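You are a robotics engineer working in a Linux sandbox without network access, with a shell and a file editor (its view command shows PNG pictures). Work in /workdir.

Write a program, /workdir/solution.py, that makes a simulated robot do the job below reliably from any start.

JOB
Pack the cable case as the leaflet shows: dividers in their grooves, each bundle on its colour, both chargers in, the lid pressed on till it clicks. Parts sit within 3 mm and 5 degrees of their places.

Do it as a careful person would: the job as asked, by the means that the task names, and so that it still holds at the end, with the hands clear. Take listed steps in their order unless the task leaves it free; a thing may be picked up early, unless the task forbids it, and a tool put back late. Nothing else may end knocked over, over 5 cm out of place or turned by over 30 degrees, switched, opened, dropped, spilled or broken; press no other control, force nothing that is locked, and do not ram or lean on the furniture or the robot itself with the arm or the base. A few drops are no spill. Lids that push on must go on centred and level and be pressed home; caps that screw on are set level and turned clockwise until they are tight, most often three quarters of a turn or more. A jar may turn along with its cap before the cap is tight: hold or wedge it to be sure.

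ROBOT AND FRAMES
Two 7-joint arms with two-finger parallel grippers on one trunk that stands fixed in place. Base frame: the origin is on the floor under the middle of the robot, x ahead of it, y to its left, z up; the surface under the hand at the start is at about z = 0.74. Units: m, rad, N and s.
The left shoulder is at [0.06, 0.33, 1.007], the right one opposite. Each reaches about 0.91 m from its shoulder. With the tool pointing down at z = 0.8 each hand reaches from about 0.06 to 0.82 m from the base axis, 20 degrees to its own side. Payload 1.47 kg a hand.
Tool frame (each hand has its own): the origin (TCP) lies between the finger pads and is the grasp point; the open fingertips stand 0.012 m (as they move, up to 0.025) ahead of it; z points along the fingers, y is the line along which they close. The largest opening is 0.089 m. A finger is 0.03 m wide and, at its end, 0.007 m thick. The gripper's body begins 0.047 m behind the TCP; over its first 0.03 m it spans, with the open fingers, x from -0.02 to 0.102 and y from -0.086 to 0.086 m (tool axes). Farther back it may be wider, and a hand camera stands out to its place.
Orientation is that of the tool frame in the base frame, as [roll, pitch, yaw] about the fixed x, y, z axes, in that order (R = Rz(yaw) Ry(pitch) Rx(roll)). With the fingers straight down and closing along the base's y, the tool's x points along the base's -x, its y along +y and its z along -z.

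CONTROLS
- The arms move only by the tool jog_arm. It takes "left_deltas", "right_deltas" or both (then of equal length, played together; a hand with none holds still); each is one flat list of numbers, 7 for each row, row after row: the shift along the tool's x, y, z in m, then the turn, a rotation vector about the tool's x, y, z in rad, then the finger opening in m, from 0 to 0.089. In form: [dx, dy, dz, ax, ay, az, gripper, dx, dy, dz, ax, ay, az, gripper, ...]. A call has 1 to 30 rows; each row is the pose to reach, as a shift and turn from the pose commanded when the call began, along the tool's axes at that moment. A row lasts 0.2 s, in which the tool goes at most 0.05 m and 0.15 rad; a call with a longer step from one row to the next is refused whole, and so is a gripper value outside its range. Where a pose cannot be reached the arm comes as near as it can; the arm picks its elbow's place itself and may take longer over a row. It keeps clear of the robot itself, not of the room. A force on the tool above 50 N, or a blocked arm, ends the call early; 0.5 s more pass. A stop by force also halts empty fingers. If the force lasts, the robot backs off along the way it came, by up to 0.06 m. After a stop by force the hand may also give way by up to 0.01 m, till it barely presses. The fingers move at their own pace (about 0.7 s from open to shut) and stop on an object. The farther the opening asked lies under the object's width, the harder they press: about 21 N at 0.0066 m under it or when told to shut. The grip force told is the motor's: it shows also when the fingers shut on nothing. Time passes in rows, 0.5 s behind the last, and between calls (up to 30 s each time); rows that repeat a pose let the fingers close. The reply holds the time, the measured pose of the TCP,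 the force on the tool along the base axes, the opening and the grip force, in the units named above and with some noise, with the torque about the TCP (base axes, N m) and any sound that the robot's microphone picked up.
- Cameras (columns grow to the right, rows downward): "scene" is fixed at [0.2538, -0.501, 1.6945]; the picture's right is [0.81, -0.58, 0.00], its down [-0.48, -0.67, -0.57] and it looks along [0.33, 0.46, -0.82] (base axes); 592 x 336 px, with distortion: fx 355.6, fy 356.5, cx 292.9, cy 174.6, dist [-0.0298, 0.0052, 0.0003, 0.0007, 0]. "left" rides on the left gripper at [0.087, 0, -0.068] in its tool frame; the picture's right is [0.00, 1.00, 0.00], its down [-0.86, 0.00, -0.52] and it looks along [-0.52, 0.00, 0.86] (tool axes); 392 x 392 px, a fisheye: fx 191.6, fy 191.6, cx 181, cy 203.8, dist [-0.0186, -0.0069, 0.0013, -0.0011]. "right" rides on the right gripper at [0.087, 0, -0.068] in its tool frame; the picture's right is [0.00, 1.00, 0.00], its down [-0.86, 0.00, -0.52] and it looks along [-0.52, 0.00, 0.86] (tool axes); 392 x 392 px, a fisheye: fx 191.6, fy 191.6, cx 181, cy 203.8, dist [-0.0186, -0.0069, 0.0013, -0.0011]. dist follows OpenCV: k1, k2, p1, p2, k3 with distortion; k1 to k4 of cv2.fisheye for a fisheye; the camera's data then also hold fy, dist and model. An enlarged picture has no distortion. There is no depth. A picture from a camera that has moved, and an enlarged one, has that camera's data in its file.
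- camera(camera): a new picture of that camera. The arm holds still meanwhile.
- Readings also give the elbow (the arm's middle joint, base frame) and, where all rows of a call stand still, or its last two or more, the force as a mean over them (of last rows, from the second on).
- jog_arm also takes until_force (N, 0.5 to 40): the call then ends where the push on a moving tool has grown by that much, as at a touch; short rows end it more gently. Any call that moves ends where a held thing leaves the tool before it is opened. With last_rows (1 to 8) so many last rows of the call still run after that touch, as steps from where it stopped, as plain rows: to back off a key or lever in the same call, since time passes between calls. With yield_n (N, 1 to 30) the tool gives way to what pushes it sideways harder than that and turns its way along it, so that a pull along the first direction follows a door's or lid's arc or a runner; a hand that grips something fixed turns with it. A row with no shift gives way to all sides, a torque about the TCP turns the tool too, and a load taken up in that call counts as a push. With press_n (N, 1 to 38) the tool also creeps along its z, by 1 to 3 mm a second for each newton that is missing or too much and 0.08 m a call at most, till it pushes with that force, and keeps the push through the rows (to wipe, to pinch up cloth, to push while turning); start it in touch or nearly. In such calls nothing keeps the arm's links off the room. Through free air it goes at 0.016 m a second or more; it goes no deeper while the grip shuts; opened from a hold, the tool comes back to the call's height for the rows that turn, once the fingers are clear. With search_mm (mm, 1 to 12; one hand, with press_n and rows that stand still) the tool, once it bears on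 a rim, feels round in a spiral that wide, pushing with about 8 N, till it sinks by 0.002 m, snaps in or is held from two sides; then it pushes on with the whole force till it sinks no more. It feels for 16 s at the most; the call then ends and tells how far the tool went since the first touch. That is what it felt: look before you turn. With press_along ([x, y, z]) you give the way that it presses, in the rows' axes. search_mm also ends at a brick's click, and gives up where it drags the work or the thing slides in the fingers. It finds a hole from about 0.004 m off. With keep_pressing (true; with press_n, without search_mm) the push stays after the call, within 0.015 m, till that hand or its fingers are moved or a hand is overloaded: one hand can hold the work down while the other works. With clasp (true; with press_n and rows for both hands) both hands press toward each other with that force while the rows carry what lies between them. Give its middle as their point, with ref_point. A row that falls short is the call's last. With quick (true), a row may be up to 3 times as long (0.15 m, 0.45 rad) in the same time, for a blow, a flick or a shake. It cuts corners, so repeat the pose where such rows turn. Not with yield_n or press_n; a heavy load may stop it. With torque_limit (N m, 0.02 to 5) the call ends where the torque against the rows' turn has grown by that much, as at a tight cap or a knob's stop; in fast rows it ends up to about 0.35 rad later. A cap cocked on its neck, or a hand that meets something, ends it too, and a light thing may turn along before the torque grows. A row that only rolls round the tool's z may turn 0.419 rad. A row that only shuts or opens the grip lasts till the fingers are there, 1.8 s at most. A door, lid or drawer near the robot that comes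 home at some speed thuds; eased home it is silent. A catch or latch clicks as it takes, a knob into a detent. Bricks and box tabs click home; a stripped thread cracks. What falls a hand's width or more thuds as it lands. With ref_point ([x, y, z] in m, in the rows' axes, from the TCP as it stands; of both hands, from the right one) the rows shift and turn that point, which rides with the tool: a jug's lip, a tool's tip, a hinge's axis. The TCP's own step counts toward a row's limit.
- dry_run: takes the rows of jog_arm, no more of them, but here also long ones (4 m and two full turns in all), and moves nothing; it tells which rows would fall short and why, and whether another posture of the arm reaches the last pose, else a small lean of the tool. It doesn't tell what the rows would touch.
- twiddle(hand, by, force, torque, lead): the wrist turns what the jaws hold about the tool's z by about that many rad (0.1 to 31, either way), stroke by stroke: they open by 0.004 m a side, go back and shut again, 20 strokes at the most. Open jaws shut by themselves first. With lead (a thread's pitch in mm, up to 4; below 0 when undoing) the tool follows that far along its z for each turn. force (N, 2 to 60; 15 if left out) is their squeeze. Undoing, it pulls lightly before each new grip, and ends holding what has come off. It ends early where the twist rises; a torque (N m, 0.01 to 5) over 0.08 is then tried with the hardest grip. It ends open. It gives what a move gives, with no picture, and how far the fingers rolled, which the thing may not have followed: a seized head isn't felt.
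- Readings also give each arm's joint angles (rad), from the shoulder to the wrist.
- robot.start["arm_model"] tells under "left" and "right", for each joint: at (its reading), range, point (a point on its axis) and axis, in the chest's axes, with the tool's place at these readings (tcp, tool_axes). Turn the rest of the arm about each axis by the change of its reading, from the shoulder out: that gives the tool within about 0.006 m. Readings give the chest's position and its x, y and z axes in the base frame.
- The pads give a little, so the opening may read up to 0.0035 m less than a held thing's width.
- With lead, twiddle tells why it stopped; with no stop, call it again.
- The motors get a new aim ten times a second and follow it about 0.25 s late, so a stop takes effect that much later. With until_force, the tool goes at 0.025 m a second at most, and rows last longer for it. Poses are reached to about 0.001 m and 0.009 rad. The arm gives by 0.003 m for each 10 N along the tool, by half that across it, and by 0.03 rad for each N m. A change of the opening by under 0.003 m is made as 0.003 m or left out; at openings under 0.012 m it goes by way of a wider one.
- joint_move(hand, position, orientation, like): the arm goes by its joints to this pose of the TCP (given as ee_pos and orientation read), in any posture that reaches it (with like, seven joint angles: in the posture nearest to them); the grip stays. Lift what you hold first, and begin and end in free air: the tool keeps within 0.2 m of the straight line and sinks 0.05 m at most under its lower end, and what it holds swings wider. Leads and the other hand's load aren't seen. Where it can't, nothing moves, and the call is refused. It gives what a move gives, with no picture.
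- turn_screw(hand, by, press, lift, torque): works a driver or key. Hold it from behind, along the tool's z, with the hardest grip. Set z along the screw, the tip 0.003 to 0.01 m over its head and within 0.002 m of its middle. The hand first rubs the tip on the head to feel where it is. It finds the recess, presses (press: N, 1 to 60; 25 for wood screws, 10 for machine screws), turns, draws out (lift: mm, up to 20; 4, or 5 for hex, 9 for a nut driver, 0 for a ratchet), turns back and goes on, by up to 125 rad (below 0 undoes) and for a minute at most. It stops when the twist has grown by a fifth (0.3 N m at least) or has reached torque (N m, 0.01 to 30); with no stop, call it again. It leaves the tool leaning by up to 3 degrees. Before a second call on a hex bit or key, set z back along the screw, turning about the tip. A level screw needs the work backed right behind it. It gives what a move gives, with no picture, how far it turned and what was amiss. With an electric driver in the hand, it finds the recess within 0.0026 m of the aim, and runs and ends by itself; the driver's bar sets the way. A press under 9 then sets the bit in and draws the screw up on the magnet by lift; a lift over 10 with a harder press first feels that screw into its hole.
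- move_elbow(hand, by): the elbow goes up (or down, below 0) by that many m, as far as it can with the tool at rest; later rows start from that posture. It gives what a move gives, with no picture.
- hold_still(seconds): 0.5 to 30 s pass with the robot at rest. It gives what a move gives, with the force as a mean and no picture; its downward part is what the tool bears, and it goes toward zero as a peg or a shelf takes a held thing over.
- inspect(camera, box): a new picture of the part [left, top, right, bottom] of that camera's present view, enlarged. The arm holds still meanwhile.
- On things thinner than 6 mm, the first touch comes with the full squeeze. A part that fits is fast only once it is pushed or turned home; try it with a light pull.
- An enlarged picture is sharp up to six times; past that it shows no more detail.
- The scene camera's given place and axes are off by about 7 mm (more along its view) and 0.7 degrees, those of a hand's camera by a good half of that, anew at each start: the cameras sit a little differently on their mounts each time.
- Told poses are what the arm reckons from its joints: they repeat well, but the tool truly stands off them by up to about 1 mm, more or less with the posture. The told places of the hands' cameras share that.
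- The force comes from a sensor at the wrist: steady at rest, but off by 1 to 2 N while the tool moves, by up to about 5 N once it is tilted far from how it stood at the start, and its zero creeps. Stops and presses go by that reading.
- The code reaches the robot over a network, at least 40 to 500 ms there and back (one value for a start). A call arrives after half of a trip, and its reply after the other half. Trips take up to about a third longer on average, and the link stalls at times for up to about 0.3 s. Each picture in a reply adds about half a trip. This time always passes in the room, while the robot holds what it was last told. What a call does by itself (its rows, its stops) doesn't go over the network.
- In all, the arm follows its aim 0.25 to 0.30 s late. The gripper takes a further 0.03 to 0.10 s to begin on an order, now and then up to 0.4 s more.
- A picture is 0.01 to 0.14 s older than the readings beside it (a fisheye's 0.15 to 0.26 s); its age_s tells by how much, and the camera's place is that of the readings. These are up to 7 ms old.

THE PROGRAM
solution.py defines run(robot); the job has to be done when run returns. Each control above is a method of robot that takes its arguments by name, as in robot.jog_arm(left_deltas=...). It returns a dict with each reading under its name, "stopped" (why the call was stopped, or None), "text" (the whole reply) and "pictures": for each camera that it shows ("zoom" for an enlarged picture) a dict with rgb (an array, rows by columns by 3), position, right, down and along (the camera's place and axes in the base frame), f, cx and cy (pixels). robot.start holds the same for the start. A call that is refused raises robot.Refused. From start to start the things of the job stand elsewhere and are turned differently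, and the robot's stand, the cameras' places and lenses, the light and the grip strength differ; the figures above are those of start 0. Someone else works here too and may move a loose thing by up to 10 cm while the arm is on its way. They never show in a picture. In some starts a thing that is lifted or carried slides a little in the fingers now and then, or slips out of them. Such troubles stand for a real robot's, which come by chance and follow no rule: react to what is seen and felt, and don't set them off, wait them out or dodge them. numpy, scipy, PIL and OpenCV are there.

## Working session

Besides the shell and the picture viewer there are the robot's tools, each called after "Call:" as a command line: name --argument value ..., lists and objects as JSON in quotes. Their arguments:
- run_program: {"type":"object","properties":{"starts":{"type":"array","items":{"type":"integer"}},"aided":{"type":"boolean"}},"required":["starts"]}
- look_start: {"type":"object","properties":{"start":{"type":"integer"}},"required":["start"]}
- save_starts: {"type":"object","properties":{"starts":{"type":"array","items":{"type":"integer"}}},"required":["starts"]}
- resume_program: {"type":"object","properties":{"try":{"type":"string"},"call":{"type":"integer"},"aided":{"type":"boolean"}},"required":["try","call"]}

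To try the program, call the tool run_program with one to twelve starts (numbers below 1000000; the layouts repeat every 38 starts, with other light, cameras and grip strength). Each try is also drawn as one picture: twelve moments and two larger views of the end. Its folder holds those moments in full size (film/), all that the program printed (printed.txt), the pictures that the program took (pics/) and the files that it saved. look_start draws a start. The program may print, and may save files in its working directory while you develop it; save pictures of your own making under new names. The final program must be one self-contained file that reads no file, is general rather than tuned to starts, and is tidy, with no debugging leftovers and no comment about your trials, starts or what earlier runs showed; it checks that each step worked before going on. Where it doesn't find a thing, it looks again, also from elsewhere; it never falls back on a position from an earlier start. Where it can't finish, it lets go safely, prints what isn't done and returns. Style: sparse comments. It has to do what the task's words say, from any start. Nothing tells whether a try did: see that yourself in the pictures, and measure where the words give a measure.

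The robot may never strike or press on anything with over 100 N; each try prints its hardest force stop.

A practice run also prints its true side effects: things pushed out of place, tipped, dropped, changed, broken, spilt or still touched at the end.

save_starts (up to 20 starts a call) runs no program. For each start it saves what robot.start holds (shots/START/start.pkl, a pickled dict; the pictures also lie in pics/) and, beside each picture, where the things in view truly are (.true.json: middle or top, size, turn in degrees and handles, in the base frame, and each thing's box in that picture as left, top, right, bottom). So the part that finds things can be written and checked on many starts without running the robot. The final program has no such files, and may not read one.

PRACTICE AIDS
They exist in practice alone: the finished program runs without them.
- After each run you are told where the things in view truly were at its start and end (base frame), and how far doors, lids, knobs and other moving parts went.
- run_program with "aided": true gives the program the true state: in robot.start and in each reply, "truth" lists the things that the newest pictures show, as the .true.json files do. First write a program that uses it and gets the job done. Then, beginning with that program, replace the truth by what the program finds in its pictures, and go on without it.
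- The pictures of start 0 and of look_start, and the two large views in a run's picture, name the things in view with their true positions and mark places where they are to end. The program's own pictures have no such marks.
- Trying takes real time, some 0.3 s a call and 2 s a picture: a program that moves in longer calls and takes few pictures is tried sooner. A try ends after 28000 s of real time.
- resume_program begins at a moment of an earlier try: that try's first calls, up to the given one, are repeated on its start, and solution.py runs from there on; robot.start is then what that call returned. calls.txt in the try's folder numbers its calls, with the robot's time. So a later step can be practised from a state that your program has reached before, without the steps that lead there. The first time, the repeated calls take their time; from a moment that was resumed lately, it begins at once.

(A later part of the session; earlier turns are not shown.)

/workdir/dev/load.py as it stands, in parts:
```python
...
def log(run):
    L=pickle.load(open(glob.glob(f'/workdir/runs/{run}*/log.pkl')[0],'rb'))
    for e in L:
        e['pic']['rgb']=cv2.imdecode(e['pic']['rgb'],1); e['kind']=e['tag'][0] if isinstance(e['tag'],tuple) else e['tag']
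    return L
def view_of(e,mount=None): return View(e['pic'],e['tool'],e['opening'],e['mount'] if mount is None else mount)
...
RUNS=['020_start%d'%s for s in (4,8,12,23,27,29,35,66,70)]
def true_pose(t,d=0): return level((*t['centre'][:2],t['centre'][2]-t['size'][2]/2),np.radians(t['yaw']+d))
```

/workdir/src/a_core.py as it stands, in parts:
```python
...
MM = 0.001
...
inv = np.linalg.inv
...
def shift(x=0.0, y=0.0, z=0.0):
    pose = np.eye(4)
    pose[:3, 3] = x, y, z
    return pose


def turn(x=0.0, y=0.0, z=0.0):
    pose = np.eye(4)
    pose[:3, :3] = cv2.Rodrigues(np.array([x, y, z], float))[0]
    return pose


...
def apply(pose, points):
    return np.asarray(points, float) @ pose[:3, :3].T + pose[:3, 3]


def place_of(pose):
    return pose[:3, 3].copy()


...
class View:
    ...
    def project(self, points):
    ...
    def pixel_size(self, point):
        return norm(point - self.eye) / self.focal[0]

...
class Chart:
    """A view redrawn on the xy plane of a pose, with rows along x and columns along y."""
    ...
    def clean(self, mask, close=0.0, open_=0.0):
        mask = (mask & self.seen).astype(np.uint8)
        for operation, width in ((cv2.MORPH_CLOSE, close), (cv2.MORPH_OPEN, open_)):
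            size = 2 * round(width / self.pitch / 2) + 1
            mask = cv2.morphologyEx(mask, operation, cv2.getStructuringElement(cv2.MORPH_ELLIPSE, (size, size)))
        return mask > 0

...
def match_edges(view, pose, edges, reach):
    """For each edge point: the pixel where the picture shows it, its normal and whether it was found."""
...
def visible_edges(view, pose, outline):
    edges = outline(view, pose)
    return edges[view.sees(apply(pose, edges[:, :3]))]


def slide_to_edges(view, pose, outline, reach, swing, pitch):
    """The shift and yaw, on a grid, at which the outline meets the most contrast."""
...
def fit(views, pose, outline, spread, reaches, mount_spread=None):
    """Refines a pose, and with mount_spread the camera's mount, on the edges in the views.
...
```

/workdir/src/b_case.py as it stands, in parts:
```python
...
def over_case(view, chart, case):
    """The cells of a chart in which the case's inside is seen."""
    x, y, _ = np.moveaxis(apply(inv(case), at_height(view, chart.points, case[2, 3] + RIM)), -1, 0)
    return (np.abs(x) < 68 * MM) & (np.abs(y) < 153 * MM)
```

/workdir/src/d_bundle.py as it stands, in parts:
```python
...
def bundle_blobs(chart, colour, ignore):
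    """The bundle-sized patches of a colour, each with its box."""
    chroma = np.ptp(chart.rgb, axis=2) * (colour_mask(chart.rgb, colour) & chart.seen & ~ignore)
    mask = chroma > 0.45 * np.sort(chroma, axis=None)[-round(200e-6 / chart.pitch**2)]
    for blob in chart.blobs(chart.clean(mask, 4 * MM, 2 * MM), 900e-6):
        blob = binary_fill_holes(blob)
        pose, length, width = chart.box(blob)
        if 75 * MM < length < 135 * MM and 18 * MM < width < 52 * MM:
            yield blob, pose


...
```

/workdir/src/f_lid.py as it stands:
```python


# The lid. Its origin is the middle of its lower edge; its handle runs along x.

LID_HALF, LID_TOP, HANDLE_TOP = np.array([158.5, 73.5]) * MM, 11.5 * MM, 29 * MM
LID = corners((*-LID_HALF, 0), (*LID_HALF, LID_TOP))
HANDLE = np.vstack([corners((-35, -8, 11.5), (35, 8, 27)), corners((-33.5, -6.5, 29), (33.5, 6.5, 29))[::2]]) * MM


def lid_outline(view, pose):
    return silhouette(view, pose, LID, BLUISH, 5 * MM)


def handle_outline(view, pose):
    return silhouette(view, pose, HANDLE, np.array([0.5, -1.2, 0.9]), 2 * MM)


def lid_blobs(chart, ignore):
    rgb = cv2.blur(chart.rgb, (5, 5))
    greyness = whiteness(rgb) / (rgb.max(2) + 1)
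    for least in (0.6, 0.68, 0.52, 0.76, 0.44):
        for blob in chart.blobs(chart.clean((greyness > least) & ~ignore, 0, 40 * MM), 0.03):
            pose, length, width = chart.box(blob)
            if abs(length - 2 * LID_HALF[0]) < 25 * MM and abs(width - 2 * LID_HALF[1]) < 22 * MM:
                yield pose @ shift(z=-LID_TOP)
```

View /tmp/a.png

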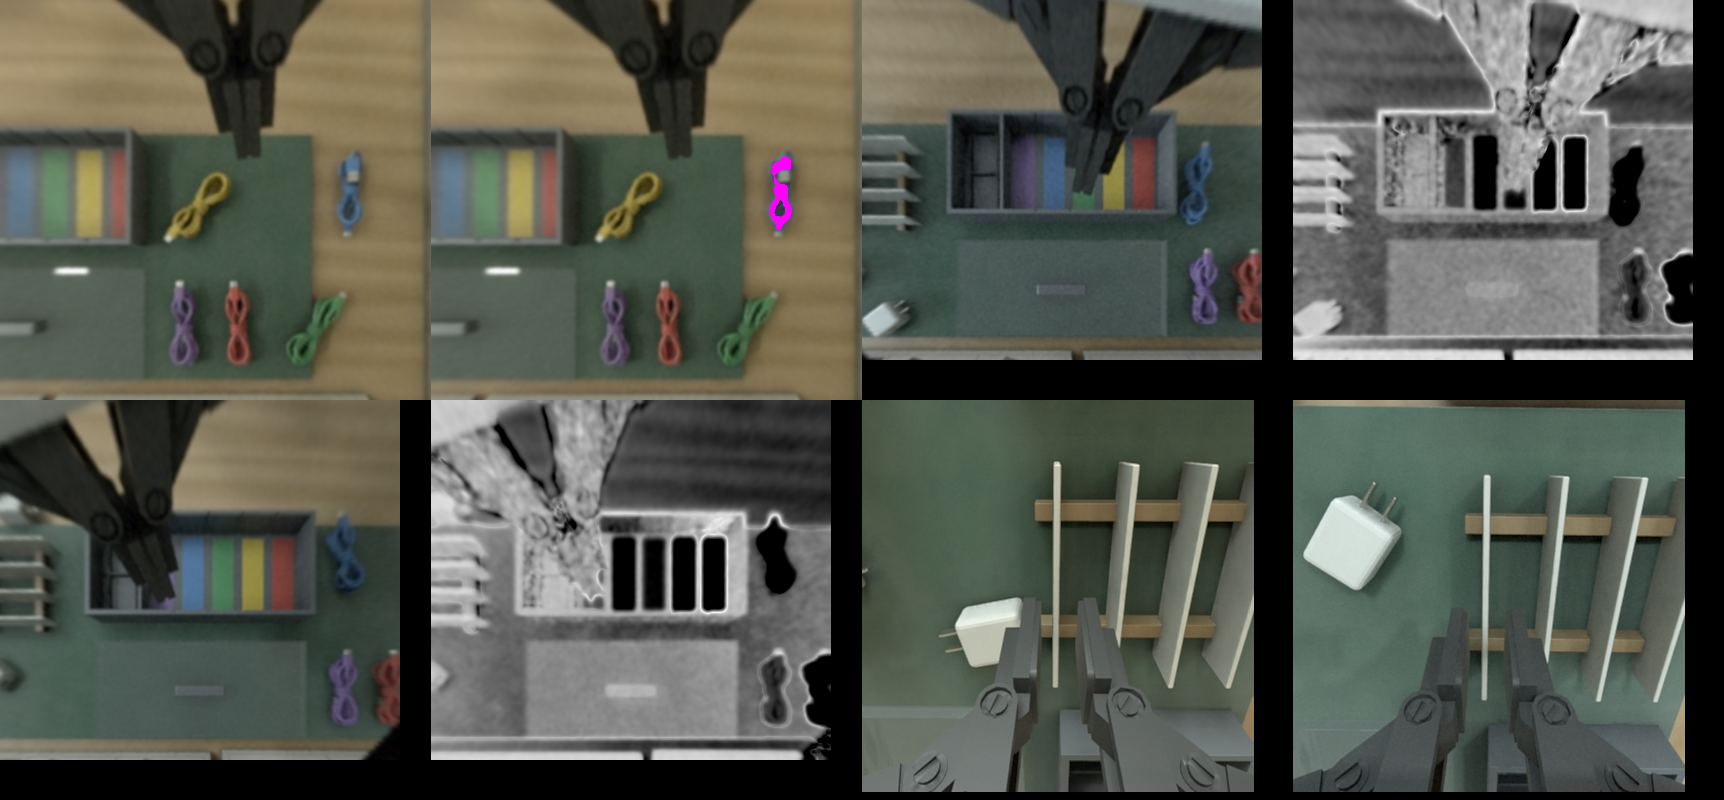

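```bash
cd /workdir; python3 - <<'E'
s=open('src/d_bundle.py').read()
s=s.replace("chart.clean(mask, 4 * MM, 2 * MM), 900e-6","chart.clean(chart.clean(mask, 3 * MM, 1.3 * MM), 9 * chart.pitch), 900e-6")
open('src/d_bundle.py','w').write(s)
s=open('src/f_lid.py').read()
s=s.replace("for least in (0.6, 0.68, 0.52, 0.76, 0.44):","for least in np.arange(0.4, 0.9, 0.025):")
s=s[:s.index("HANDLE = ")]+s[s.index("\n\ndef lid_outline"):s.index("def handle_outline")]+s[s.index("def lid_blobs"):]
s=s.replace("LID_HALF, LID_TOP, HANDLE_TOP = np.array([158.5, 73.5]) * MM, 11.5 * MM, 29 * MM","LID_HALF, LID_TOP = np.array([158.5, 73.5]) * MM, 11.5 * MM")
open('src/f_lid.py','w').write(s)
E
cat > /tmp/t2.py <<'E'
exec(open('/workdir/dev/load.py').read())
for r in RUNS:
    A=log(r); g=lambda k:[e for e in A if e['kind']==k]
    e=g('div')[0]; v=view_of(e); T=true_pose(e['tag'][1]); T[2,3]=e['height']+0.003; Q0=slide_to_edges(v,T@shift(0.005,0.004)@turn(z=0.03),divider_outline,10*MM,0.08,MM)
    Q,_,sh=fit([v],Q0,divider_outline,(3*MM,3*MM,0.5*MM,0.002,0.002,0.03),np.array([2,1.2,0.8,0.6])*MM)
    E=visible_edges(v,Q,lambda a,b:DIVIDER_EDGES); px,n,f=match_edges(v,Q,E,0.001); m=((px-v.project(apply(Q,E[:,:3])))*n).sum(1)*v.pixel_size(place_of(Q))*1000
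    print(r[4:],round(sh,2),'eye',apply(inv(Q),v.eye)*1000,[(int(s.sum()),int(f[s].sum()),round(float(np.median(m[s])),2)) for s in (E[:,3]>.5,E[:,3]<-.5,E[:,4]>.5,E[:,4]<-.5) if s.any()],end=' ')
    e=g('sL')[0]; v=view_of(e); C=e['case']; ch=Chart(v,C@shift(0.01,0.25,0.013),0.26,0.28,1.3*MM); ig=over_case(v,ch,C)
    print([len(list(bundle_blobs(ch,k,ig))) for k in range(5)],end=' ')
    e=g('sLid')[0]; v=view_of(e); C=e['case']; ch=Chart(v,C@shift(0.01,0,LID_TOP),0.27,0.3,2*MM); print(len(list(lid_blobs(ch,over_case(v,ch,C)))))
E
python3 /tmp/t2.py
```

```text
start4 1.0 eye [ 65.17  -1.8  159.62] [(44, 44, -0.22), (44, 44, -0.21), (4, 4, 0.0), (4, 4, -0.0)] [1, 1, 1, 1, 1] 5
start8 0.87 eye [ 71.5    0.44 159.81] [(44, 44, -0.12), (44, 44, -0.41), (4, 4, -1.81), (4, 4, -0.0)] [1, 1, 1, 1, 1] 6
start12 1.0 eye [ 67.96  -3.53 166.18] [(43, 42, -0.91), (44, 44, 0.0), (4, 4, -0.27), (1, 1, -0.91)] [1, 1, 1, 1, 1] 4
start23 0.99 eye [ 70.56   1.48 162.68] [(44, 44, -0.23), (44, 44, -0.31), (4, 4, -1.79), (4, 4, -0.01)] [1, 1, 1, 1, 1] 6
start27 0.57 eye [ 71.92   2.22 163.8 ] [(44, 44, -0.04), (44, 44, -0.76), (4, 3, -1.36), (4, 4, -0.0)] [1, 1, 1, 1, 1] 6
start29 1.0 eye [ 69.39  -3.5  166.07] [(44, 43, -0.88), (44, 44, -0.0), (4, 4, -0.42), (4, 4, -0.01)] [1, 1, 1, 1, 1] 6
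start35 1.0 eye [ 69.56   3.54 166.88] [(42, 42, -0.01), (42, 30, -1.17), (4, 3, -1.12)] [1, 1, 1, 1, 1] 2
start66 0.99 eye [ 67.37   1.21 157.44] [(44, 44, -0.18), (44, 44, -0.25), (4, 4, -0.6), (4, 4, -0.01)] [1, 1, 1, 1, 1] 6
start70 0.68 eye [ 68.81   0.81 162.71] [(44, 44, -0.1), (44, 44, -0.56), (4, 4, -1.03), (4, 4, -0.01)] [1, 1, 1, 1, 1] 5
```

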